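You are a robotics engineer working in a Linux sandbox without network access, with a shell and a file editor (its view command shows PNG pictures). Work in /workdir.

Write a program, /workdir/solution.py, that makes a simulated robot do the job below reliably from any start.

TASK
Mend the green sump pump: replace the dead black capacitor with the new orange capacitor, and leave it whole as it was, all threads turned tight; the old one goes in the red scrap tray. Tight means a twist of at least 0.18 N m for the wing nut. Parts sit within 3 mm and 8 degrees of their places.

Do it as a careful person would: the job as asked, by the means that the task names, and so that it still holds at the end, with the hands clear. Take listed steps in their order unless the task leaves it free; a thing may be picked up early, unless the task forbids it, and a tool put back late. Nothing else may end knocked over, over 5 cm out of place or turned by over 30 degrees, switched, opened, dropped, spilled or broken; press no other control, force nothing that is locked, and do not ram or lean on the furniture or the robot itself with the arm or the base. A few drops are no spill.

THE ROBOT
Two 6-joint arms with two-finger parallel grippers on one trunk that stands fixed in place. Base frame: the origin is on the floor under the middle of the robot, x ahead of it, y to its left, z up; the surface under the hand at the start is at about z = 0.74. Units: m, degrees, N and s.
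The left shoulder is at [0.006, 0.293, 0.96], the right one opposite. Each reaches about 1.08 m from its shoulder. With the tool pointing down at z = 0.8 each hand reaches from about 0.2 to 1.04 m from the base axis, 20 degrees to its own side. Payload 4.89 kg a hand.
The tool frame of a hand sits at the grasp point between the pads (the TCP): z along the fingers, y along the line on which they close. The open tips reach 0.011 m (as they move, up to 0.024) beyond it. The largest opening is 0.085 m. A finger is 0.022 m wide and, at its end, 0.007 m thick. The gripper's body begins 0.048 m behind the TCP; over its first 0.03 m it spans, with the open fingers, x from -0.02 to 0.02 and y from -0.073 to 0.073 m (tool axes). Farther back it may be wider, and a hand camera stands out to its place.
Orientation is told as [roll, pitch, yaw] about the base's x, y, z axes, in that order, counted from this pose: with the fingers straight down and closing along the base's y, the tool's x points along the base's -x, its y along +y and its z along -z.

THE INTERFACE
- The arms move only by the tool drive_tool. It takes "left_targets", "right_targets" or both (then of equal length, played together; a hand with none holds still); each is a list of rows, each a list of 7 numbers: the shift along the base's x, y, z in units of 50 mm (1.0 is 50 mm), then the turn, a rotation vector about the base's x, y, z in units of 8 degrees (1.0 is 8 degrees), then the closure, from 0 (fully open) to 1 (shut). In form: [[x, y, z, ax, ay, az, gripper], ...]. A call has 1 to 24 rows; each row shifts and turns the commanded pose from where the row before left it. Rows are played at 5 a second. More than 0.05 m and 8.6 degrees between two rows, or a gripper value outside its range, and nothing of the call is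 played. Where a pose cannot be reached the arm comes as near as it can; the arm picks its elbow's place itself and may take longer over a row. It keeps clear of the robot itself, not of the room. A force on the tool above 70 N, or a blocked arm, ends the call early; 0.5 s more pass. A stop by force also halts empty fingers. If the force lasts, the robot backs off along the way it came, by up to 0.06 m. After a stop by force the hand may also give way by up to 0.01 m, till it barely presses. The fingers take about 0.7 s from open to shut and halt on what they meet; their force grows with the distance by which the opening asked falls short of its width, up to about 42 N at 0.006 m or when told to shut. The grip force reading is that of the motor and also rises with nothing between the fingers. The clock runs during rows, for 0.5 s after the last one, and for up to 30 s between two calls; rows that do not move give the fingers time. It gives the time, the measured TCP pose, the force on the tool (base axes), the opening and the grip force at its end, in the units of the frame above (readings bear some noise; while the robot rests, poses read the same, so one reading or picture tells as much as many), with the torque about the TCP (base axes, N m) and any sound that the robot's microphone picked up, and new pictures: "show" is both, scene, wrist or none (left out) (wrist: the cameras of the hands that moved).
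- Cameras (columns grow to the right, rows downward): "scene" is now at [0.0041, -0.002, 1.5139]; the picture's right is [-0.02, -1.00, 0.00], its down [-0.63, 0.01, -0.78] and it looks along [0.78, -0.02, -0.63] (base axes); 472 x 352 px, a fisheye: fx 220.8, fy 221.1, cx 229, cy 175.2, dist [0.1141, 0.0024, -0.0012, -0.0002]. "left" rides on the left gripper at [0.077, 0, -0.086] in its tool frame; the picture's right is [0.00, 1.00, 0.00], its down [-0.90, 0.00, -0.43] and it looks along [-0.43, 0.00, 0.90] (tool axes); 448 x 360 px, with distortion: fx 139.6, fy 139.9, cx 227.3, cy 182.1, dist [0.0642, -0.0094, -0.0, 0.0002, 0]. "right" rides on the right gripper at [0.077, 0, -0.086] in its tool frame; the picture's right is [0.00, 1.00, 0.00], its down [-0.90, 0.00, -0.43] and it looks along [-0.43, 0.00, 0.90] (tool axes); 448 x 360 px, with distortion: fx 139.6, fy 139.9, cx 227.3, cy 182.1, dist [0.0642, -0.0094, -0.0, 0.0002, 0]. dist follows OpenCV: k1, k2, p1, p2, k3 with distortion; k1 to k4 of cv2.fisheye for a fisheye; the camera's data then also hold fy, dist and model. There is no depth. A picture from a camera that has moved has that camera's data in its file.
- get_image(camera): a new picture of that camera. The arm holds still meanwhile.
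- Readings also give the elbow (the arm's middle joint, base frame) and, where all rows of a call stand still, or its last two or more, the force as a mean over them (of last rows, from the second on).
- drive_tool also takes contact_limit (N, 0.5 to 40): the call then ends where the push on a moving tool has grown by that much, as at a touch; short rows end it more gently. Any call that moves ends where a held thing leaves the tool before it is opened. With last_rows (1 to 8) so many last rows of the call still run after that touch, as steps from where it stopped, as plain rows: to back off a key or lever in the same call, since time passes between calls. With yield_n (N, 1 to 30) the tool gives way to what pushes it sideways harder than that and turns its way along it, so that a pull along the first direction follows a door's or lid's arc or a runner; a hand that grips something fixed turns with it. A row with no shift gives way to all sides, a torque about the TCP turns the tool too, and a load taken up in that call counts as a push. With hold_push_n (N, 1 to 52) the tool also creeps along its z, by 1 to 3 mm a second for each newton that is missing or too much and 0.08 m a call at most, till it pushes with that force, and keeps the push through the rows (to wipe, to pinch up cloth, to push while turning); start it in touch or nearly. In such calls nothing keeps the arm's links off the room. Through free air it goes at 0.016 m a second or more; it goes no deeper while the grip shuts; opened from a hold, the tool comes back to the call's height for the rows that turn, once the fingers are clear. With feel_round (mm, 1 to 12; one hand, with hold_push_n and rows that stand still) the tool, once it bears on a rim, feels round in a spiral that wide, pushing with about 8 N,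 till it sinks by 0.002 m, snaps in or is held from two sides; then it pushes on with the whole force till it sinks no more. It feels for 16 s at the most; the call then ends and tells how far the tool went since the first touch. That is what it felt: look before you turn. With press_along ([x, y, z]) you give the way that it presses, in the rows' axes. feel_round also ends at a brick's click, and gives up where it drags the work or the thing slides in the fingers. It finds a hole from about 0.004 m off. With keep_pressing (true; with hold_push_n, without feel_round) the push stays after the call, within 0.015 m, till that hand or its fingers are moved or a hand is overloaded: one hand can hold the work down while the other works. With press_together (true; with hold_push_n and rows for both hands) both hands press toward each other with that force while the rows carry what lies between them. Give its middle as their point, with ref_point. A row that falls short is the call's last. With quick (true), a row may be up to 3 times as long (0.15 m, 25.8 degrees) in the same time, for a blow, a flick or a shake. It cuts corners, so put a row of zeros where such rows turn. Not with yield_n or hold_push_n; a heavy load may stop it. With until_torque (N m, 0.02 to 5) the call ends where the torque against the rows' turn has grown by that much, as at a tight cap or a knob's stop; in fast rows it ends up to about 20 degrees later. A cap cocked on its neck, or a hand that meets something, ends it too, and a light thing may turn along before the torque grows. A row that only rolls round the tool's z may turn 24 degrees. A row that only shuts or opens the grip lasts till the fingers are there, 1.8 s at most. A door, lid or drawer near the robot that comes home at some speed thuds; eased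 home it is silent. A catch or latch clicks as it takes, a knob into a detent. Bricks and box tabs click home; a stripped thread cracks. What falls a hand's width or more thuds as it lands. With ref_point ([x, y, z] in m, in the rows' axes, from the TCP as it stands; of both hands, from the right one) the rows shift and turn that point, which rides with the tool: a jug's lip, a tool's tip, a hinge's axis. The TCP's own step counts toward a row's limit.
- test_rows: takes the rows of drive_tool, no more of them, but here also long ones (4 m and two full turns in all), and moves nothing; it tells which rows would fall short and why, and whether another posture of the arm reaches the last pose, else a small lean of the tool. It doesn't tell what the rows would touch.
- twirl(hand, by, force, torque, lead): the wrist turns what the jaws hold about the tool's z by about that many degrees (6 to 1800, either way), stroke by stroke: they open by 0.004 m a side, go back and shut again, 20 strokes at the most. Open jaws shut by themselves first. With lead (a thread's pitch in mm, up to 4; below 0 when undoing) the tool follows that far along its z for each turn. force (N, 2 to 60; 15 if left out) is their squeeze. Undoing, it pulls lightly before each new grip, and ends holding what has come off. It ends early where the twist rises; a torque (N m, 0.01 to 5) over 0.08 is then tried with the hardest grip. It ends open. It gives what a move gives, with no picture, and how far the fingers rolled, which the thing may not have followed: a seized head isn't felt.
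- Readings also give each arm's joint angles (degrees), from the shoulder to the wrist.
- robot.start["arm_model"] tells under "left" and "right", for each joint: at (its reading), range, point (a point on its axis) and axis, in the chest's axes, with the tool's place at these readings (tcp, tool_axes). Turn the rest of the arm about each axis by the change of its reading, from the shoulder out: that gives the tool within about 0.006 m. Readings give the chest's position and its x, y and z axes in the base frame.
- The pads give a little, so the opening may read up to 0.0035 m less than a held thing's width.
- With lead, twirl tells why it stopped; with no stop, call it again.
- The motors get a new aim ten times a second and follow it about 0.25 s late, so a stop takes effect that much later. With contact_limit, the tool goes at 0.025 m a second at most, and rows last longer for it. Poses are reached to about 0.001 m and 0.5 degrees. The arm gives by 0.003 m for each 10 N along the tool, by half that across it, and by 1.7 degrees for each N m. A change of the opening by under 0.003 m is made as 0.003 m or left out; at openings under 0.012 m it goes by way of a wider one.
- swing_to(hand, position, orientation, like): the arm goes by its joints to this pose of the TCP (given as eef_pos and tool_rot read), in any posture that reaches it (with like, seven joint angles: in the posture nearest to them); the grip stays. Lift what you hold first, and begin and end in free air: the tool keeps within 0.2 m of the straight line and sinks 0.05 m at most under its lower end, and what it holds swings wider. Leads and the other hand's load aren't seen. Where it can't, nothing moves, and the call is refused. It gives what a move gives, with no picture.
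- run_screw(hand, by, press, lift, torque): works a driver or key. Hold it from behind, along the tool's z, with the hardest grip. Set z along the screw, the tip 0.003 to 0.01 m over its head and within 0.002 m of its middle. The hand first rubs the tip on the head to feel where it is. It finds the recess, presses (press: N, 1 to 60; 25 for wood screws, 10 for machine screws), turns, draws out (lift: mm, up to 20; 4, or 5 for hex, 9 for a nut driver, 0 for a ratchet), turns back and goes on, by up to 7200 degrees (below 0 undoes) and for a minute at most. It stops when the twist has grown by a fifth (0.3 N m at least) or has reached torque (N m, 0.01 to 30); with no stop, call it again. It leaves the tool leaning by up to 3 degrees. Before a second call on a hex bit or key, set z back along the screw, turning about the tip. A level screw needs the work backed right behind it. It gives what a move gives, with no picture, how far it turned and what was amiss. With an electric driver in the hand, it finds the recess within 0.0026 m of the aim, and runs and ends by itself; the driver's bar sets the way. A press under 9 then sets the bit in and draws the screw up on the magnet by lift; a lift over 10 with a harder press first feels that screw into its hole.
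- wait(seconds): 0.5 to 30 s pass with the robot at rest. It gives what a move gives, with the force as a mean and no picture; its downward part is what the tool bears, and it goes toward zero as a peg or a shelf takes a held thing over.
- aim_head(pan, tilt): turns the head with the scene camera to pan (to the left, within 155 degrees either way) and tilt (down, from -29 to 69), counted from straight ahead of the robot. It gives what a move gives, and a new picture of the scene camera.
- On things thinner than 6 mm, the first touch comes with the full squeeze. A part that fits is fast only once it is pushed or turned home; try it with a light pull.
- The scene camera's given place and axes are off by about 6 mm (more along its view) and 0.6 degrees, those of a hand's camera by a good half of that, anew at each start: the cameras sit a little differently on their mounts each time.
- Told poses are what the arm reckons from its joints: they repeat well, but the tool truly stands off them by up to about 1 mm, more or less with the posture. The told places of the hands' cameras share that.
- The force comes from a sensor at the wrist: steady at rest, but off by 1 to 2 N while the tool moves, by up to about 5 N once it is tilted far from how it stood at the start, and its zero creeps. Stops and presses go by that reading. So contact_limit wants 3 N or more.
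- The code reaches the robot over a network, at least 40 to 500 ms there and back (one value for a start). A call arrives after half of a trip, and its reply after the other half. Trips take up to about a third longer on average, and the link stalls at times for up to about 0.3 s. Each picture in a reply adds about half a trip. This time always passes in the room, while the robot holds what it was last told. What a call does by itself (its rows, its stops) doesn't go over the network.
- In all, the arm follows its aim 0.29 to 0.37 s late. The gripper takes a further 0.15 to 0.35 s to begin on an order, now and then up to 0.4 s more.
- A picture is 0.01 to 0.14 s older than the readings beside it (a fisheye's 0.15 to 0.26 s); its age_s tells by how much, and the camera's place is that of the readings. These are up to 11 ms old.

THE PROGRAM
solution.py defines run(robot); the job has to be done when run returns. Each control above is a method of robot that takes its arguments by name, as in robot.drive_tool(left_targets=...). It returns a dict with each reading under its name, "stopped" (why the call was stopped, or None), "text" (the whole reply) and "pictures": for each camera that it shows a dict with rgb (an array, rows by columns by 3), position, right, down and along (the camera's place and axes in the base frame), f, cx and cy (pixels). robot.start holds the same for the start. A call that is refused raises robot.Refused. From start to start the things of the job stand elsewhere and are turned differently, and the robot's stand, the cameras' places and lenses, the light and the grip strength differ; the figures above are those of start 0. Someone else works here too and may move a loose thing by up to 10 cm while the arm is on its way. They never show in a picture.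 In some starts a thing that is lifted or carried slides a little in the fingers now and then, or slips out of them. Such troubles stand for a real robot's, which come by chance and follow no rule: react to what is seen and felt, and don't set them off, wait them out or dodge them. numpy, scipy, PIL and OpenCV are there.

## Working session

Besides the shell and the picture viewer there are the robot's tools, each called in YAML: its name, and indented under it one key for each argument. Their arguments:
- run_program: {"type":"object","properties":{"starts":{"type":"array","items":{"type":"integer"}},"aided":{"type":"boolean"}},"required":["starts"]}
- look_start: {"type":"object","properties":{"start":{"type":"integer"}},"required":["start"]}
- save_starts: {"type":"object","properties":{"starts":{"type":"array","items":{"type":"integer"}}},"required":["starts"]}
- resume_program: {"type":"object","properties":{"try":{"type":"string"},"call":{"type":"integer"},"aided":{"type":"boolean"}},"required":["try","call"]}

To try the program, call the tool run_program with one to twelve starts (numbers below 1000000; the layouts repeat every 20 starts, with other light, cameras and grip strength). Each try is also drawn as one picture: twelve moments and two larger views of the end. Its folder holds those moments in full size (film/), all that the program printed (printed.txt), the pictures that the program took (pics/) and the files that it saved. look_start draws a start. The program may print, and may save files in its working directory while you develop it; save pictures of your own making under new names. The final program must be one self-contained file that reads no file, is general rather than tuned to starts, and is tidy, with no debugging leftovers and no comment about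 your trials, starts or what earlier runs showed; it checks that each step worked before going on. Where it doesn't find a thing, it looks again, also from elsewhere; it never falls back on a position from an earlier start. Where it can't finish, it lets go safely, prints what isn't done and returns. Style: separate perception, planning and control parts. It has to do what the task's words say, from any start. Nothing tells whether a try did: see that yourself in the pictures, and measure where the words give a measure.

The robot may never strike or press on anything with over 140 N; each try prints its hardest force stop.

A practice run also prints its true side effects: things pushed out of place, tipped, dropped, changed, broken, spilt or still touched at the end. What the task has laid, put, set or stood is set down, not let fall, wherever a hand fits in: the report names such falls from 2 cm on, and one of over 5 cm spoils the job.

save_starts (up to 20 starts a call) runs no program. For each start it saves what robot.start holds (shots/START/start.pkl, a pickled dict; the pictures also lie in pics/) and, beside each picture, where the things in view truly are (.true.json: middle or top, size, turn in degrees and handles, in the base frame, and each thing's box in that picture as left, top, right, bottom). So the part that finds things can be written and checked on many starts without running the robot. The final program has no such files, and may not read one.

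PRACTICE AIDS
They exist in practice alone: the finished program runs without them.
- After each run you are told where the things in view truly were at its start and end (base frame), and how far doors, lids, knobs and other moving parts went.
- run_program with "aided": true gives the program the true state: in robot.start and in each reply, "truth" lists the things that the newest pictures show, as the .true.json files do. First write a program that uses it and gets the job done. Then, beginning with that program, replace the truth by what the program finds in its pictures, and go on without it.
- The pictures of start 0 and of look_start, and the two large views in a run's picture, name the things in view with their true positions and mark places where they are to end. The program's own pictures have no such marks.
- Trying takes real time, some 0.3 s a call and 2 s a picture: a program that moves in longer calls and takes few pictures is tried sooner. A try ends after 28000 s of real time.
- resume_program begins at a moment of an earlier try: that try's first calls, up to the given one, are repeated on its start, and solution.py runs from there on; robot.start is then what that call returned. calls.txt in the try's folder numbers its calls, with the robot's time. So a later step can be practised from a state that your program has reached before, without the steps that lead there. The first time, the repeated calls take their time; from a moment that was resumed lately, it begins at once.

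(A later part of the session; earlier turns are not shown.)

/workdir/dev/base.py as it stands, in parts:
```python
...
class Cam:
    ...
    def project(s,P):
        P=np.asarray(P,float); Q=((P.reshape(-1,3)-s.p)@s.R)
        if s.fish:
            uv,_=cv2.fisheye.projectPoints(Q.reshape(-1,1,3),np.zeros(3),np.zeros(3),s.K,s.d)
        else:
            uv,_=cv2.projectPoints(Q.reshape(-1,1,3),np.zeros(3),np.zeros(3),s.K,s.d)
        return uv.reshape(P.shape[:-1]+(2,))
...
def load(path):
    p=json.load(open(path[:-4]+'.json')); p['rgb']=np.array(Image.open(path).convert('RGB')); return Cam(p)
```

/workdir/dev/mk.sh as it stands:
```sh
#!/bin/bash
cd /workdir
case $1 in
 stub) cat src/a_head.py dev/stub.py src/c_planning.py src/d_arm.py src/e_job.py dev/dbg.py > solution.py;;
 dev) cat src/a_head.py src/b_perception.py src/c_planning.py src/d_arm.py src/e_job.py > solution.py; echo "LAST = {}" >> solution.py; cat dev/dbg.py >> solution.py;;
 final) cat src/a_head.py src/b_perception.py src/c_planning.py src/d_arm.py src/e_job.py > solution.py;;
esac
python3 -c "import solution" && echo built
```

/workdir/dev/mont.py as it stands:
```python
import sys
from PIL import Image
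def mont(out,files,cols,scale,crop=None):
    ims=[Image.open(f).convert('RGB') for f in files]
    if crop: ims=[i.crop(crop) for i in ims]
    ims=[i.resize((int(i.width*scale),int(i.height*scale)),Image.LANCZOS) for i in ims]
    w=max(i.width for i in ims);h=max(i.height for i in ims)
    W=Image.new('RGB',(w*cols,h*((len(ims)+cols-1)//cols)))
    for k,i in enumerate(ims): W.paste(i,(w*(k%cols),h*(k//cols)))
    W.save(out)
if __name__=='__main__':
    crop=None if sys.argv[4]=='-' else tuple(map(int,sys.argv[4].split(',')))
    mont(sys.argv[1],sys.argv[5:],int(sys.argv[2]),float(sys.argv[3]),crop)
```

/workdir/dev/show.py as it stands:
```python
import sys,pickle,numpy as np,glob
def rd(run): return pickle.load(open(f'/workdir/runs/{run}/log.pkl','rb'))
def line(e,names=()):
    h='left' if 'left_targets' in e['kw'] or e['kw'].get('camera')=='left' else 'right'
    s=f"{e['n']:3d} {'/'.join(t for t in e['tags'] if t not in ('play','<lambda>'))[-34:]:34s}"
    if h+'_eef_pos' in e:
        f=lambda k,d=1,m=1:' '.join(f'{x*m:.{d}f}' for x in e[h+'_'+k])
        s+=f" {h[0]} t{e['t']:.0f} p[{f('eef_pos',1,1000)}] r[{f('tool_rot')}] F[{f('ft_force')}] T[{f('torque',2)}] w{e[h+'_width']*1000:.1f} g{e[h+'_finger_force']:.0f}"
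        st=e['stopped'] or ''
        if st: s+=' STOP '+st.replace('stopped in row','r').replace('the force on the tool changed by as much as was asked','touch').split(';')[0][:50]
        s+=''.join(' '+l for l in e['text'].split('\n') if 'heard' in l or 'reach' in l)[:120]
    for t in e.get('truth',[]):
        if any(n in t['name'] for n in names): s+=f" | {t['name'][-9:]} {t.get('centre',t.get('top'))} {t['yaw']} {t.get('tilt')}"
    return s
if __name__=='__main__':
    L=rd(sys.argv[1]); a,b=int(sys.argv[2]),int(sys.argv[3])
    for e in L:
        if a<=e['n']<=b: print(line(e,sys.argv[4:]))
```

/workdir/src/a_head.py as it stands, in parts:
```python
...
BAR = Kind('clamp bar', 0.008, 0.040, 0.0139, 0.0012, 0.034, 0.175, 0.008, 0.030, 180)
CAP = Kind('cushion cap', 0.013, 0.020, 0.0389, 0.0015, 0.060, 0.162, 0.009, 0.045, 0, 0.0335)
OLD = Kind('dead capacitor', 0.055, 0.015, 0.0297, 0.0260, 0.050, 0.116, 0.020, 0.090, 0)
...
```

View /workdir/runs/020_start1/film.png

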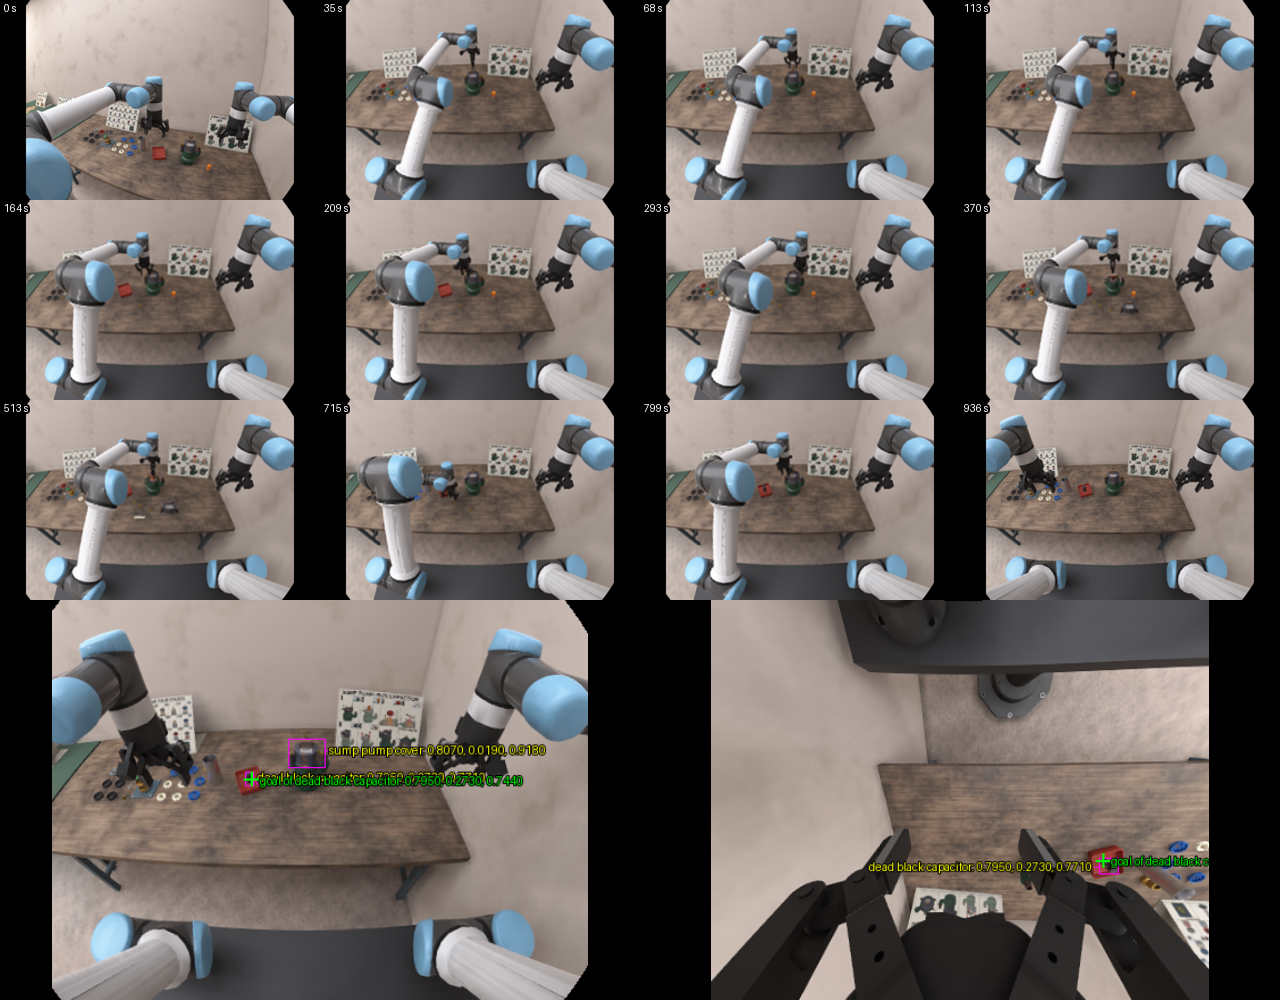

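```bash
cd /workdir && python3 dev/show.py 020_start1 213 292 | grep -v '/look' | cut -c1-200
```

```text
214 persist/refit/take/grip            l t500 p[584.6 199.6 795.6] r[0.1 0.1 -75.0] F[0.1 0.9 -0.2] T[-0.16 0.01 -0.02] w60.5 g0
215 persist/refit/take/grip/lower      l t503 p[584.9 199.6 763.7] r[0.1 0.1 -75.0] F[0.7 0.4 -0.5] T[-0.05 0.09 0.03] w60.5 g0
216 persist/refit/take/grip            l t504 p[584.9 199.6 763.8] r[0.1 0.1 -75.0] F[0.4 0.1 -0.8] T[-0.02 0.04 0.02] w34.9 g4
218 persist/refit/take/lift            l t506 p[584.7 199.8 794.5] r[0.1 0.0 -75.0] F[-0.2 -0.2 -0.8] T[0.00 -0.02 -0.01] w34.9 g5
219 persist/refit/carry/travel         l t512 p[794.8 19.8 976.5] r[-0.1 0.0 -90.1] F[0.0 0.3 -0.3] T[-0.07 -0.01 -0.01] w34.9 g4
220 persist/refit/carry/travel         l t513 p[794.8 19.8 946.4] r[0.0 0.0 -90.0] F[-0.1 0.7 -0.5] T[-0.12 -0.04 -0.01] w34.9 g4
222 persist/refit/feel_in/lower        l t516 p[794.7 19.8 931.1] r[0.0 0.0 -90.0] F[0.8 0.1 -0.5] T[-0.04 0.08 0.01] w38.4 g14 STOP r 13 (left hand): touch
223 persist/refit/feel_in/lower        l t519 p[795.5 19.9 925.3] r[0.0 0.0 -90.0] F[-0.2 0.0 1.0] T[-0.02 -0.03 0.00] w38.7 g15 STOP r 10 (left hand): touch
224 persist/refit/release              l t520 p[795.5 19.9 925.3] r[0.0 0.0 -90.0] F[0.1 0.0 -0.2] T[-0.03 0.01 0.01] w60.5 g0
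225 persist/refit/release              l t522 p[795.3 19.8 956.3] r[0.0 0.0 -90.0] F[0.2 -0.2 -0.3] T[0.01 0.02 -0.01] w60.5 g0
227 persist/refit/take/measure/travel  l t528 p[514.5 119.9 792.4] r[0.2 0.0 89.8] F[-0.2 -0.2 0.1] T[0.00 -0.03 0.01] w34.6 g0
228 persist/refit/take/measure/travel  l t529 p[514.4 119.9 792.3] r[0.2 0.0 89.8] F[0.1 -0.1 -0.1] T[-0.02 0.01 0.01] w34.6 g0
230 persist/refit/take/measure         l t532 p[514.3 119.9 792.3] r[0.0 -0.1 -90.2] F[0.0 0.5 -0.6] T[-0.11 -0.02 -0.01] w34.6 g0
232 persist/refit/take/grip            l t533 p[515.1 120.9 792.3] r[0.0 -0.1 -90.1] F[-0.6 0.3 0.4] T[-0.07 -0.10 0.00] w34.6 g0
233 persist/refit/take/grip/lower      l t536 p[515.1 121.2 765.1] r[-0.1 -0.1 -90.1] F[-0.3 0.3 0.0] T[-0.07 -0.06 0.01] w34.6 g0
234 persist/refit/take/grip            l t538 p[515.1 121.2 765.1] r[-0.1 -0.1 -90.1] F[-0.2 0.3 0.4] T[-0.08 -0.04 0.01] w14.1 g31
236 persist/refit/take/lift            l t540 p[515.0 121.0 795.2] r[0.0 -0.1 -90.1] F[-0.4 0.5 -0.8] T[-0.09 -0.06 -0.03] w14.1 g31
237 persist/refit/carry/travel         l t545 p[794.7 20.0 961.0] r[0.0 -0.1 -90.1] F[-0.2 0.5 0.4] T[-0.09 -0.03 0.00] w14.1 g31
239 persist/refit/feel_in/lower        l t549 p[794.8 20.2 941.6] r[0.0 -0.1 -90.1] F[0.0 0.3 0.4] T[-0.07 -0.01 0.00] w14.1 g31 STOP r 14 (left hand): touch
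240 persist/refit/release              l t550 p[794.8 20.1 941.6] r[-0.1 -0.1 -90.1] F[-0.1 0.2 -0.2] T[-0.06 -0.01 0.00] w33.9 g0
241 persist/refit/release              l t552 p[794.9 20.1 968.4] r[0.0 -0.1 -90.1] F[-0.6 0.2 -0.3] T[-0.07 -0.11 -0.02] w33.9 g0
242 persist/refit/snap_bar             l t553 p[794.9 20.2 968.4] r[0.0 -0.1 -90.1] F[-0.7 0.4 -0.2] T[-0.09 -0.11 -0.03] w0.0 g25
243 persist/refit/snap_bar/lower       l t557 p[794.8 20.0 948.3] r[0.0 0.0 -90.1] F[-1.0 0.3 0.9] T[-0.07 -0.13 0.00] w0.0 g21 STOP r 14 (left hand): touch
244 persist/refit/snap_bar             l t558 p[794.8 20.0 948.2] r[0.0 -0.1 -90.1] F[-0.9 0.2 3.8] T[-0.02 -0.10 -0.01] w0.0 g21
245 persist/refit/snap_bar             l t560 p[794.8 20.0 948.1] r[0.1 -0.1 -90.1] F[-1.2 0.5 7.4] T[-0.04 -0.09 0.00] w0.0 g21
246 persist/refit/snap_bar             l t561 p[794.9 19.9 948.1] r[0.2 -0.1 -90.1] F[-1.4 0.4 11.1] T[-0.01 -0.08 0.00] w0.0 g21
247 persist/refit/snap_bar             l t562 p[795.1 19.8 948.0] r[0.2 -0.1 -90.1] F[-1.8 1.0 14.4] T[-0.04 -0.06 0.00] w0.0 g21
248 persist/refit/snap_bar             l t564 p[795.2 19.9 947.9] r[0.3 -0.1 -90.1] F[-2.4 1.3 18.0] T[-0.02 -0.05 -0.01] w0.0 g21
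249 persist/refit/snap_bar             l t566 p[795.3 19.9 947.9] r[0.4 -0.1 -90.1] F[-2.8 1.5 21.2] T[-0.01 -0.01 0.01] w0.0 g21
250 persist/refit/snap_bar             l t567 p[795.3 20.4 947.0] r[0.3 -0.1 -90.1] F[-3.6 2.5 23.5] T[-0.03 0.04 0.01] w0.0 g21 heard: snap
251 persist/refit/snap_bar             l t569 p[795.1 20.0 966.7] r[0.0 -0.1 -90.1] F[0.4 0.6 -0.8] T[-0.11 0.06 0.00] w0.0 g24
252 persist/refit/snap_bar             l t570 p[795.1 20.0 966.8] r[0.0 -0.1 -90.1] F[0.6 0.5 -0.9] T[-0.10 0.09 -0.01] w33.9 g0
254 persist/refit/take/measure/travel  l t574 p[595.2 -100.2 875.4] r[0.0 -0.1 -90.1] F[0.1 0.5 -0.5] T[-0.10 0.01 0.01] w40.0 g0
256 persist/refit/take/measure         l t577 p[595.2 -100.3 875.3] r[0.2 -0.2 89.9] F[-0.1 0.2 0.0] T[-0.05 -0.02 0.00] w40.0 g0
258 persist/refit/take/grip            l t578 p[595.2 -100.3 875.4] r[0.2 -0.2 89.9] F[-0.1 -0.1 0.2] T[-0.01 -0.02 0.01] w40.0 g0
259 persist/refit/take/grip/lower      l t582 p[595.4 -100.5 824.8] r[0.2 -0.2 89.9] F[-0.2 0.1 -0.2] T[-0.05 -0.04 0.02] w40.0 g0
260 persist/refit/take/grip            l t584 p[595.3 -100.4 824.8] r[0.2 -0.2 89.9] F[-1.5 0.7 0.9] T[-0.08 -0.01 0.00] w11.5 g31
262 persist/refit/take/lift            l t586 p[594.9 -99.8 854.3] r[0.2 -0.2 89.9] F[-0.1 0.6 -4.6] T[-0.12 -0.01 0.00] w11.5 g31
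263 persist/refit/carry/travel         l t591 p[795.5 20.1 1028.4] r[0.2 -0.2 89.9] F[0.0 -0.4 -4.4] T[0.01 -0.02 0.00] w11.5 g31
265 persist/refit/feel_in/lower        l t597 p[795.5 19.6 961.8] r[0.2 -0.2 89.9] F[-0.7 -0.2 -4.4] T[0.00 -0.10 0.01] w11.5 g31
266 persist/refit/feel_in/lower        l t599 p[795.9 19.4 956.9] r[0.2 -0.1 89.9] F[-0.6 0.1 -3.2] T[-0.07 -0.08 -0.02] w11.5 g31 STOP r 7 (left hand): touch
267 persist/refit/release              l t600 p[795.9 19.3 956.9] r[0.2 -0.1 89.9] F[-0.5 0.5 -0.3] T[-0.12 -0.09 -0.01] w40.0 g0
268 persist/refit/release              l t602 p[795.5 19.3 1008.2] r[0.2 -0.1 89.9] F[-0.1 0.1 -0.6] T[-0.04 -0.01 -0.01] w40.0 g0
270 persist/refit/take/measure/travel  l t607 p[612.3 119.6 803.5] r[-1.0 4.4 151.8] F[-0.2 -0.3 0.4] T[0.01 -0.01 0.01] w48.0 g0
272 persist/refit/take/measure         l t610 p[612.2 119.7 803.2] r[0.0 -4.5 -17.9] F[-0.3 0.0 0.5] T[-0.02 -0.05 0.01] w48.0 g0
274 persist/refit/take/grip            l t611 p[613.3 119.8 802.8] r[0.0 -4.5 -17.9] F[-0.2 -0.8 0.4] T[0.09 -0.03 0.01] w48.0 g0
275 persist/refit/take/grip/lower      l t614 p[614.0 119.7 765.1] r[0.0 -4.5 -17.9] F[0.1 -0.4 0.2] T[0.03 0.01 0.03] w48.0 g0
276 persist/refit/take/grip            l t616 p[614.0 119.7 765.2] r[0.0 -4.5 -17.9] F[0.3 -0.1 0.1] T[-0.01 0.04 0.00] w31.7 g31
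278 persist/refit/take/lift            l t618 p[613.3 119.4 795.4] r[0.0 -4.5 -17.9] F[0.1 0.2 -0.7] T[-0.06 0.00 -0.01] w31.7 g30
279 persist/refit/carry/travel         l t624 p[856.2 23.8 1009.1] r[0.1 -4.4 -19.9] F[-1.0 0.3 -0.5] T[-0.07 -0.15 0.01] w31.7 g31
280 persist/refit/carry/travel         l t625 p[861.9 20.9 969.4] r[0.1 -4.5 -19.9] F[0.2 0.5 -0.5] T[-0.12 0.01 0.01] w31.7 g31
282 persist/refit/feel_in/lower        l t628 p[862.7 20.7 951.1] r[0.1 -4.4 -19.9] F[0.2 0.6 0.3] T[-0.12 0.04 0.00] w31.7 g30 STOP r 13 (left hand): touch
283 persist/refit                      l t630 p[862.7 20.7 951.1] r[0.1 -4.4 -19.9] F[0.3 0.7 0.2] T[-0.11 0.05 0.00] w48.3 g0
284 persist/refit/tighten              l t632 p[861.7 20.5 962.2] r[-4.7 -0.1 70.0] F[-0.4 0.5 -0.2] T[-0.09 -0.08 0.01] w48.3 g0
285 persist/refit/tighten/stroke       l t635 p[861.4 20.6 962.2] r[4.1 -1.2 -93.8] F[0.8 0.8 0.6] T[-0.07 -0.07 0.00] w7.7 g0 STOP r 9 (left hand): the held thing left the tool
286 persist/refit/tighten/stroke       l t636 p[861.3 20.9 961.9] r[1.1 4.1 174.2] F[0.1 0.5 -0.7] T[-0.02 -0.03 0.04] w8.0 g2
287 persist/refit/tighten/wind_back    l t641 p[861.5 21.0 961.0] r[-0.7 4.4 150.3] F[0.0 0.0 0.2] T[-0.02 -0.02 0.01] w40.0 g0
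288 persist/refit/tighten/stroke       l t646 p[861.8 21.1 960.9] r[1.0 4.5 174.4] F[0.0 0.0 0.6] T[-0.03 -0.01 0.02] w8.3 g1
289 persist/refit/tighten/wind_back    l t650 p[861.5 20.9 961.0] r[-0.7 4.4 150.2] F[0.0 0.0 -0.2] T[-0.03 -0.02 0.01] w40.3 g0
290 persist/refit/tighten/stroke       l t655 p[861.3 20.8 960.9] r[0.9 4.5 174.2] F[0.5 0.4 -0.1] T[0.05 0.03 0.03] w8.0 g2
291 persist/refit/tighten/wind_back    l t660 p[861.5 20.7 960.1] r[-0.9 4.3 150.2] F[-0.2 0.7 0.1] T[-0.13 -0.04 0.01] w40.0 g0
292 persist/refit/tighten/stroke       l t664 p[861.9 21.0 959.8] r[1.1 4.5 174.3] F[-0.2 0.7 -0.2] T[-0.10 -0.07 0.04] w9.0 g1
```

```bash
cd /workdir && cat > dev/ds.py <<'E'
import sys,glob,pickle,json,numpy as np,os
from PIL import Image
def index(pattern):
    out=[]
    for d in sorted(glob.glob(f'/workdir/runs/{pattern}')):
        if not os.path.exists(d+'/log.pkl'): continue
        L=pickle.load(open(d+'/log.pkl','rb')); last={}
        for e in L:
            for c,p in e['pics'].items():
                f=f"{d}/pics/{e['n']:03d}_{c}.png"
                if os.path.exists(f):
                    out.append(dict(run=os.path.basename(d),n=e['n'],cam=c,file=f,meta=p,tag='/'.join(t for t in e['tags'] if t not in('look','<lambda>','persist')),part=e['part'],truth=e.get('truth',[]),load=e.get('load'),
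                        pos=last.get(c+'_eef_pos'),rot=last.get(c+'_tool_rot'),width=last.get(c+'_width')))
            if 'left_eef_pos' in e: last=e
    return out
def pic(e):
    p=dict(e['meta']); p['rgb']=np.array(Image.open(e['file']).convert('RGB')); return p
if __name__=='__main__':
    from collections import Counter
    D=index(sys.argv[1])
    for k,v in sorted(Counter((e['tag'],e['part'] and (e['part'][0],e['part'][3])) for e in D).items(),key=str): print(v,k)
E
python3 dev/ds.py '0[12]*'; python3 -c "
import sys; sys.path.insert(0,'dev')
from ds import *
D=index('020_start1')
print([(e['n'],e['tag'].split('/')[-1][:4],e['part'] and e['part'][0][:5]) for e in D]); print(D[3]['meta'])"
```

```text
6 ('recover', ('cushion cap', np.False_))
1 ('refit', ('clamp bar', False))
1 ('refit', ('clamp bar', True))
1 ('refit', ('cover', True))
1 ('refit', ('cushion cap', False))
2 ('refit', ('cushion cap', True))
2 ('refit', ('new capacitor', False))
2 ('refit', ('new capacitor', True))
2 ('refit/take/grip', ('clamp bar', False))
1 ('refit/take/grip', ('cover', False))
1 ('refit/take/grip', ('cushion cap', False))
2 ('refit/take/grip', ('new capacitor', False))
2 ('refit/take/grip', ('wing nut', False))
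1 ('refit/take/measure', ('clamp bar', False))
3 ('refit/take/measure', ('cover', False))
15 ('refit/take/measure', ('cushion cap', False))
3 ('refit/take/measure', ('new capacitor', False))
5 ('refit/take/measure', ('wing nut', False))
6 ('remove/park/set_down', ('clamp bar', False))
5 ('remove/park/set_down', ('cushion cap', False))
6 ('remove/park/take/grip', ('clamp bar', True))
4 ('remove/park/take/grip', ('cushion cap', True))
1 ('remove/park/take/measure', ('cover', True))
16 ('remove/park/take/measure', ('cushion cap', True))
15 ('remove/set_down', ('wing nut', False))
20 ('remove/unscrew', ('wing nut', True))
9 ('remove/unscrew/grip', ('wing nut', True))
1 ('scrap', None)
5 ('scrap/park/set_down', ('dead capacitor', False))
1 ('scrap/park/take/grip', ('dead capacitor', True))
5 ('scrap/park/take/measure', ('dead capacitor', True))
2 ('scrap/set_down', ('dead capacitor', False))
4 ('scrap/set_down', None)
2 ('scrap/take/grip', ('dead capacitor', True))
5 ('scrap/take/measure', ('dead capacitor', True))
19 ('set_down', ('new capacitor', False))
14 ('set_down', None)
2 ('survey', None)
40 ('survey/measure_nut/measure', ('wing nut', True))
12 ('take/grip', ('new capacitor', False))
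30 ('take/measure', ('new capacitor', False))
[(9, 'meas', 'wing '), (11, 'meas', 'wing '), (19, 'unsc', 'wing '), (54, 'set_', 'wing '), (119, 'grip', 'wing '), (123, 'set_', 'wing '), (160, 'meas', 'cushi'), (162, 'meas', 'cushi'), (179, 'meas', 'dead '), (188, 'set_', None), (196, 'meas', 'new c'), (211, 'meas', 'cushi'), (221, 'refi', 'cushi'), (226, 'refi', 'cushi'), (235, 'grip', 'clamp'), (253, 'refi', 'clamp'), (257, 'meas', 'cover'), (312, 'meas', 'wing '), (354, 'grip', 'wing ')]
{'position': array([0.5347, 0.1484, 0.8763]), 'right': array([3.412e-01, 9.400e-01, 4.000e-04]), 'down': array([ 0.8142, -0.2958,  0.4995]), 'along': array([ 0.4697, -0.1701, -0.8663]), 'f': 139.6, 'cx': 227.3, 'cy': 182.1, 'fy': 139.9, 'dist': array([ 0.0642, -0.0094, -0.    ,  0.0002,  0.    ]), 'model': 'radial', 'age_s': 0.024}
```

```bash
cd /workdir && python3 -c "
import sys; sys.path.insert(0,'dev')
from show import rd
L=rd('020_start1')
print([e['n'] for e in L if e['pics']][:30])"; ls runs/020_start1/pics | grep png | head -33 | tr '\n' ' '; head -12 runs/020_start1/calls.txt | cut -c1-150; cat runs/020_start1/pics/009_left.json
```

```text
[3, 5, 7, 9, 11, 13, 15, 17, 19, 41, 49, 54, 58, 60, 80, 88, 92, 96, 98, 119, 123, 127, 129, 131, 135, 138, 142, 144, 146, 150]
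000_left.png 000_right.png 000_scene.png 004_scene.png 006_left.png 009_left.png 011_left.png 014_left.png 016_left.png 019_left.png 021_left.png 024_left.png 054_left.png 065_left.png 071_left.png 076_left.png 078_left.png 105_left.png 114_left.png 119_left.png 123_left.png 126_left.png 151_left.png 155_left.png 160_left.png 162_left.png 164_left.png 169_left.png 172_left.png 176_left.png 179_left.png 181_left.png 185_left.png 1 2.7 s drive_tool
2 5.3 s drive_tool
3 6.7 s aim_head
4 10.7 s drive_tool
5 10.7 s get_image
6 15.4 s drive_tool
7 15.5 s get_image
8 18.2 s drive_tool
9 18.2 s get_image
10 21.9 s drive_tool
11 22.0 s get_image
12 24.7 s drive_tool
{"position": [0.9222, -0.016, 1.0755], "right": [-0.4989, -0.8665, -0.0161], "down": [-0.811, 0.4602, 0.3613], "along": [-0.3056, 0.1933, -0.9323], "f": 139.6, "cx": 227.3, "cy": 182.1, "fy": 139.9, "dist": [0.0642, -0.0094, -0.0, 0.0002, 0], "model": "radial", "age_s": 0.026}
```

```bash
cd /workdir && python3 - <<'E'
s=open('dev/ds.py').read()
s=s.replace("last={}\n","last={}\n        files=[f for f in sorted(glob.glob(d+'/pics/*.png'),key=lambda f:int(os.path.basename(f).split('_')[0])) if not os.path.basename(f).startswith('000')]; k=-1\n")
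s=s.replace("""                f=f"{d}/pics/{e['n']:03d}_{c}.png"
                if os.path.exists(f):""","""                k+=1; f=files[k] if k<len(files) else ''
                if f.endswith(c+'.png'):""")
open('dev/ds.py','w').write(s)
E
python3 dev/ds.py '0[12]*' | wc -l;  python3 -c "
import sys; sys.path.insert(0,'dev')
from ds import *
from mont import mont
D=index('020_start12')
print([(i,e['tag'].split('/')[-1][:4],e['part'] and e['part'][0][:5]) for i,e in enumerate(D)]);print(len(index('0[12]*')))
mont('tmp/m1.png',[D[i]['file'] for i in (1,2,3,8,9,10,11,20,21,22,23,24)],4,1)
"
```

```text
50
[(0, 'surv', None), (1, 'surv', None), (2, 'meas', 'wing '), (3, 'meas', 'wing '), (4, 'meas', 'wing '), (5, 'meas', 'wing '), (6, 'meas', 'wing '), (7, 'meas', 'wing '), (8, 'unsc', 'wing '), (9, 'grip', 'wing '), (10, 'set_', 'wing '), (11, 'set_', 'wing '), (12, 'unsc', 'wing '), (13, 'grip', 'wing '), (14, 'grip', 'wing '), (15, 'set_', 'wing '), (16, 'set_', 'wing '), (17, 'unsc', 'wing '), (18, 'grip', 'wing '), (19, 'set_', 'wing '), (20, 'set_', 'wing '), (21, 'meas', 'cover'), (22, 'meas', 'cover'), (23, 'grip', 'cover'), (24, 'set_', 'cover'), (25, 'set_', 'cover'), (26, 'meas', 'clamp'), (27, 'meas', 'clamp'), (28, 'grip', 'clamp'), (29, 'set_', 'clamp'), (30, 'set_', 'clamp'), (31, 'meas', 'cushi'), (32, 'meas', 'cushi'), (33, 'grip', 'cushi'), (34, 'set_', 'cushi'), (35, 'set_', 'cushi'), (36, 'meas', 'dead '), (37, 'meas', 'dead '), (38, 'grip', 'dead '), (39, 'scra', None), (40, 'set_', None), (41, 'set_', 'dead '), (42, 'meas', 'new c'), (43, 'grip', 'new c'), (44, 'refi', 'new c'), (45, 'refi', 'new c'), (46, 'meas', 'cushi'), (47, 'meas', 'cushi'), (48, 'grip', 'cushi'), (49, 'refi', 'cushi'), (50, 'refi', 'cushi'), (51, 'meas', 'clamp'), (52, 'meas',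 'clamp'), (53, 'grip', 'clamp'), (54, 'refi', 'clamp'), (55, 'refi', 'clamp'), (56, 'meas', 'cover'), (57, 'meas', 'cover'), (58, 'grip', 'cover'), (59, 'refi', 'cover'), (60, 'refi', 'cover'), (61, 'meas', 'wing '), (62, 'meas', 'wing '), (63, 'grip', 'wing '), (64, 'refi', 'wing '), (65, 'tigh', 'wing '), (66, 'meas', 'wing '), (67, 'meas', 'wing '), (68, 'grip', 'wing '), (69, 'refi', 'wing '), (70, 'tigh', 'wing '), (71, 'meas', 'wing '), (72, 'meas', 'wing '), (73, 'grip', 'wing '), (74, 'refi', 'wing '), (75, 'tigh', 'wing '), (76, 'scra', None)]
1393
```

View /workdir/tmp/m1.png

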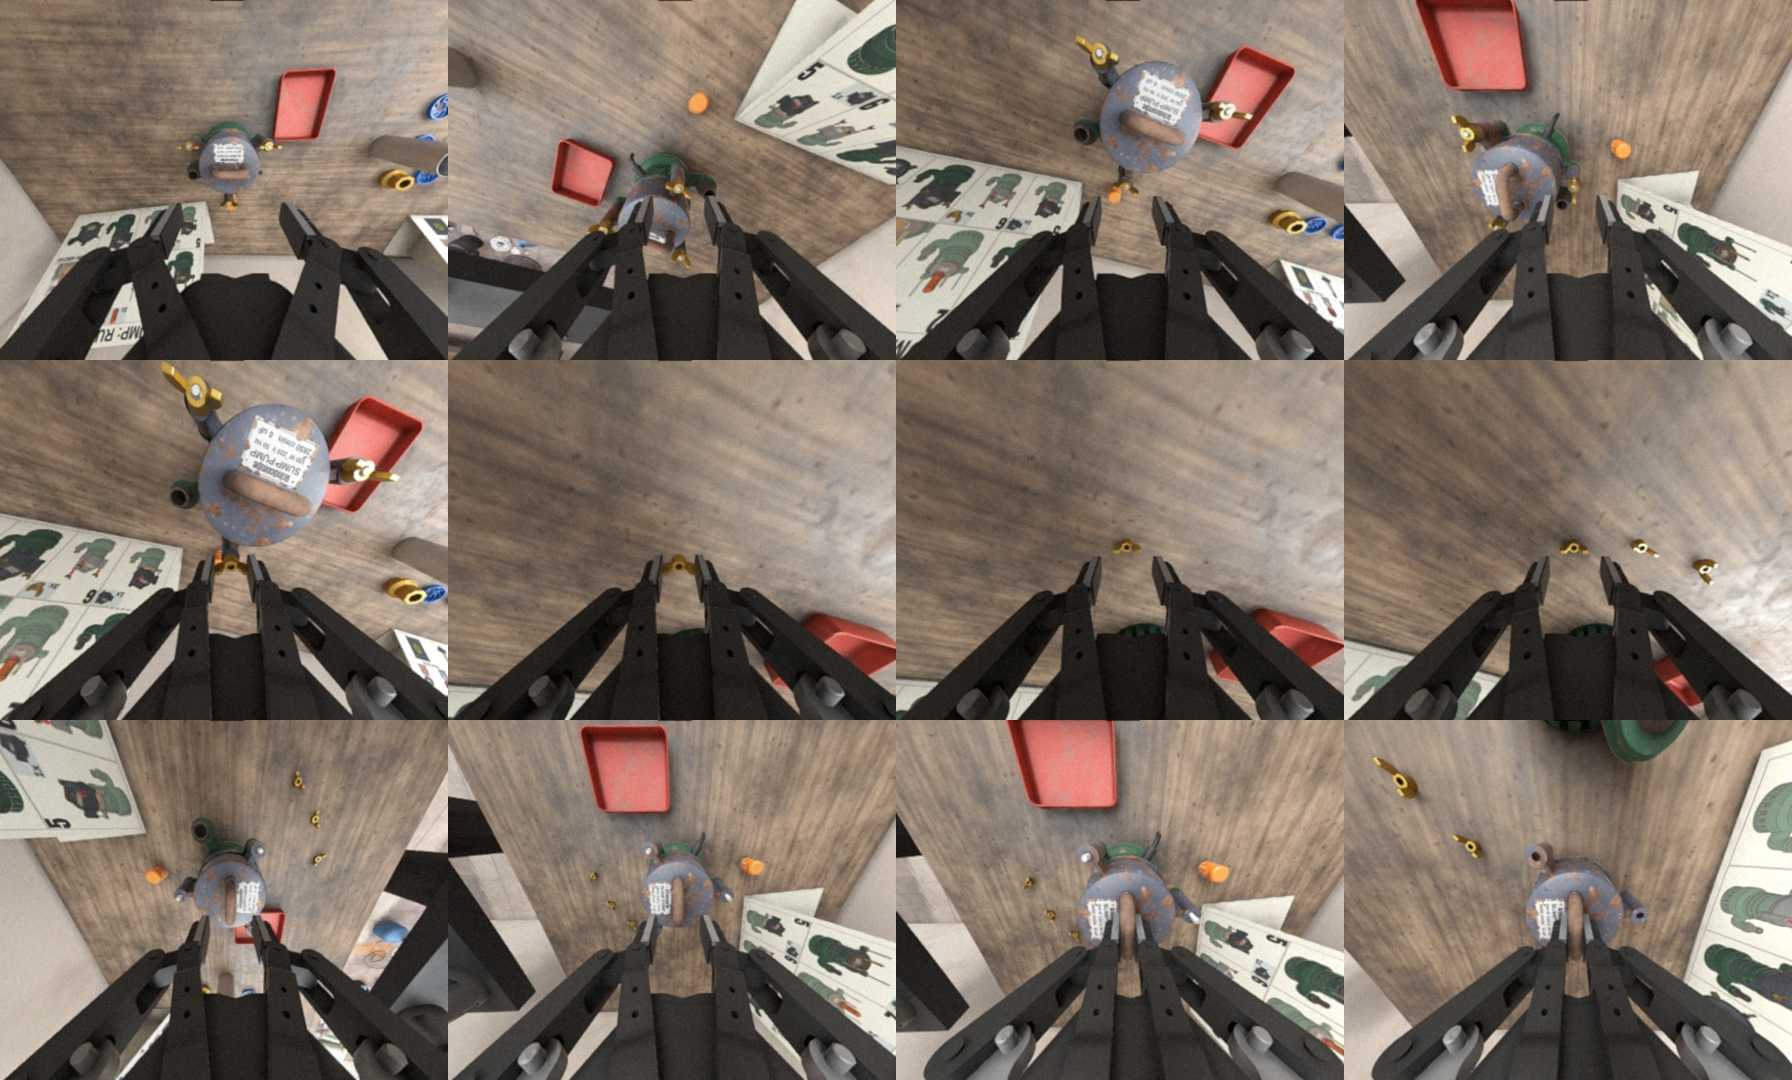

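```bash
cd /workdir && cat > dev/crops.py <<'E'
import sys; sys.path.insert(0,'/workdir/dev')
from ds import *
from base import Cam
import cv2
def sheet(ims,cols,out):
    h,w=ims[0].shape[:2]; rows=(len(ims)+cols-1)//cols
    W=np.zeros((rows*h,cols*w,3),np.uint8)
    for k,i in enumerate(ims): W[k//cols*h:k//cols*h+h,k%cols*w:k%cols*w+w]=i
    Image.fromarray(W).save(out)
def crop(rgb,uv,r,s):
    M=np.array([[s,0,s*(r-uv[0])],[0,s,s*(r-uv[1])]],float)
    return cv2.warpAffine(rgb,M,(int(2*r*s),int(2*r*s)),flags=cv2.INTER_CUBIC)
if __name__=='__main__':
    pat,tag,kind,fit,r,s,cols,step=sys.argv[1:9]
    D=[e for e in index(pat) if e['tag'].endswith(tag) and e['part'] and kind in e['part'][0] and str(bool(e['part'][3]))[0]==fit][::int(step)]
    ims=[]
    for e in D[:int(sys.argv[9])]:
        p=pic(e); c=Cam(p); im=crop(p['rgb'],c.project(e['part'][1]+[0,0,0.01]),int(r),float(s))
        cv2.putText(im,e['run'].replace('_start','.')+f":{e['n']}",(2,12),0,0.4,(255,255,255),1); ims.append(im)
    sheet(ims,int(cols),'/workdir/tmp/m1.png'); print(len(D))
E
python3 dev/crops.py '018*' measure nut T 28 3.5 9 1 45
```

```text
60
```

View /workdir/tmp/m1.png

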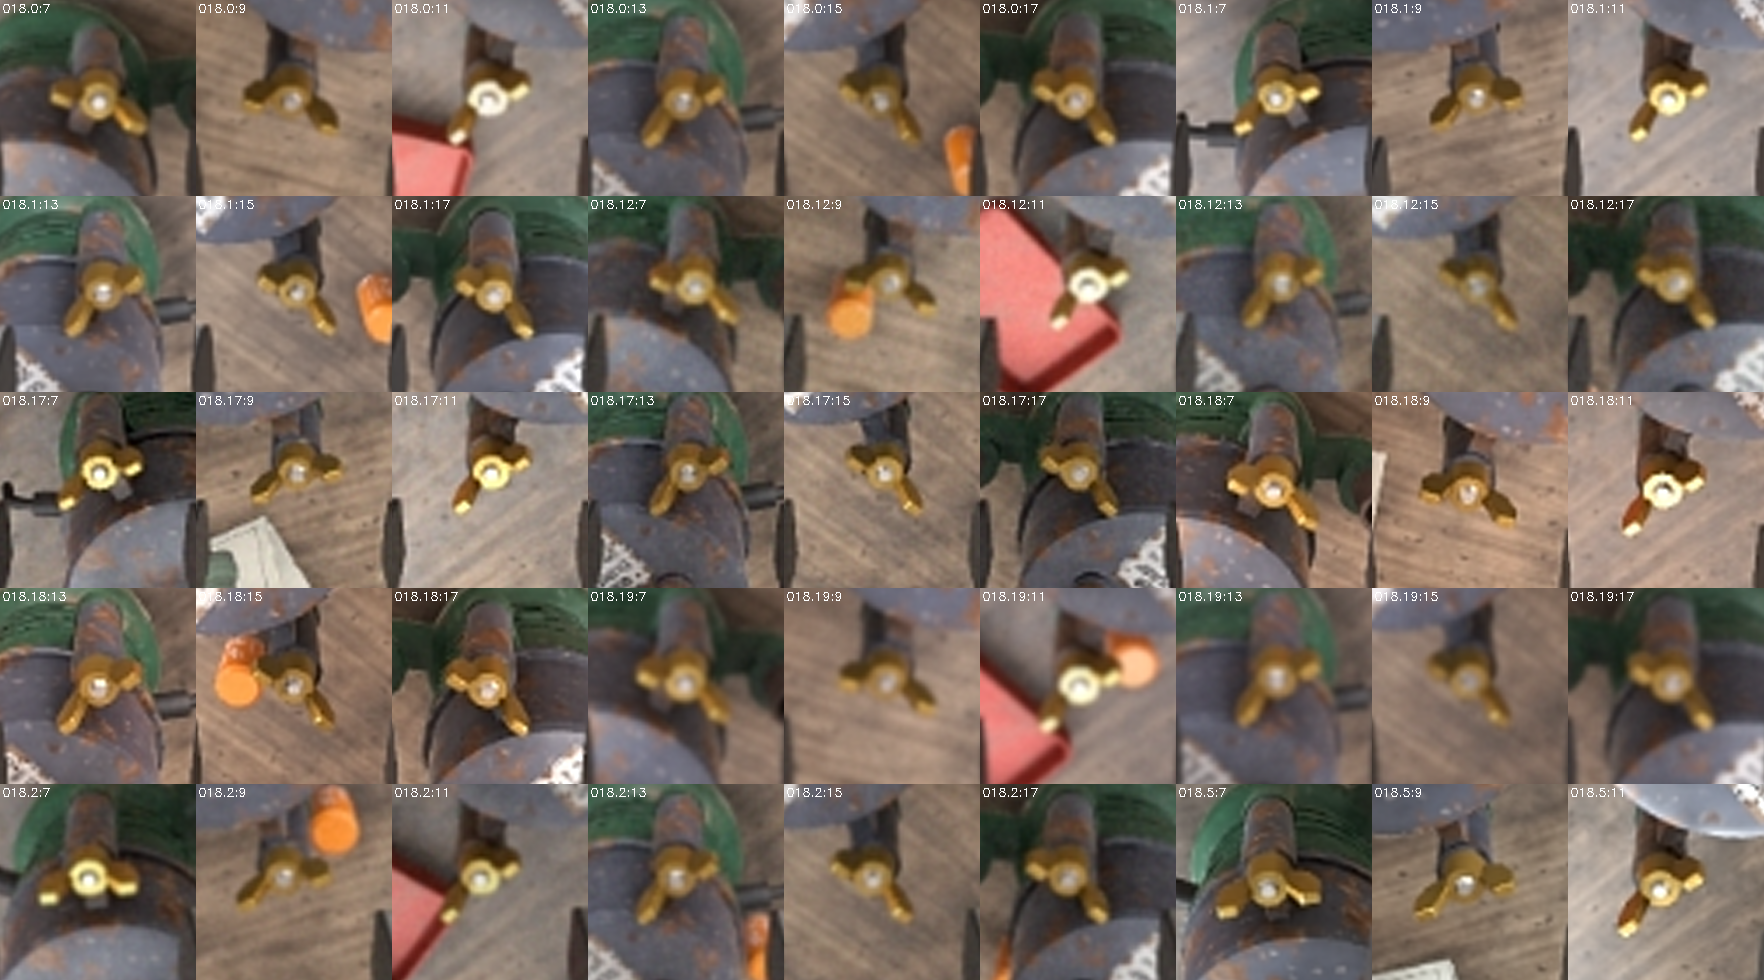

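```bash
cd /workdir && python3 - <<'E'
import sys; sys.path.insert(0,'dev')
from crops import *
D=index('018*')+index('020*')
ims=[]
def add(tag,kind,fit,r,n,step=1,z=0.005):
    S=[e for e in D if e['tag'].endswith(tag) and e['part'] and kind in e['part'][0] and bool(e['part'][3])==fit and not e['load']][::step][:n]
    for e in S:
        p=pic(e); c=Cam(p); im=crop(p['rgb'],c.project(e['part'][1]+[0,0,z]),r,90/r)
        cv2.putText(im,e['run'].replace('_start','.')+f":{e['n']}",(2,12),0,0.4,(255,255,255),1); ims.append(im)
    print(kind,len(S))
add('set_down','nut',False,24,20,2)
add('set_down','bar',False,50,10)
add('set_down','cap',False,36,10)
add('measure','bar',True,50,10,2)
add('measure','cush',True,50,5,5)
add('measure','dead',True,50,5,5,0.05)
sheet(ims,10,'tmp/m1.png')
E
```

```text
nut 19
bar 10
cap 10
bar 10
cush 5
dead 5
```

View /workdir/tmp/m1.png

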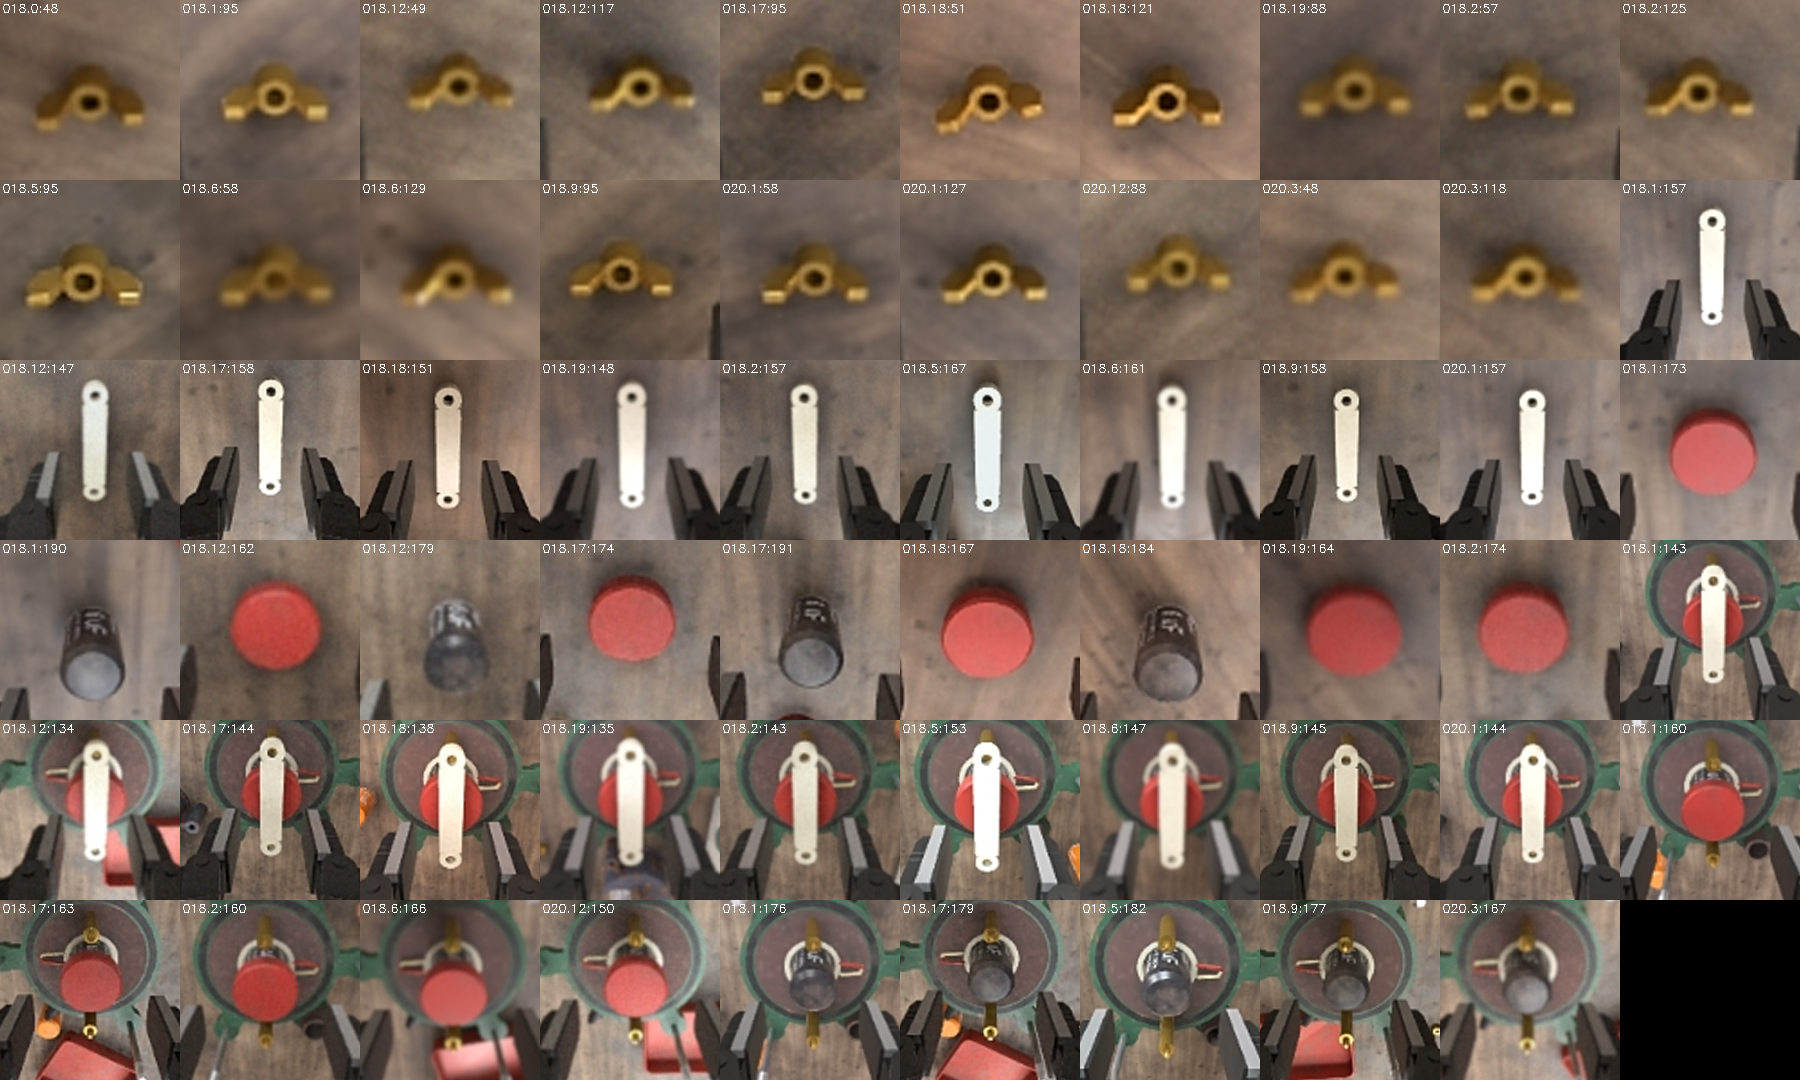

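```bash
cd /workdir && sed -i 's/0, 0.0335)/0, 0.0325)/' src/a_head.py && sed -i "/print('tight after'/d" src/e_job.py && dev/mk.sh stub
```

```text
built
```

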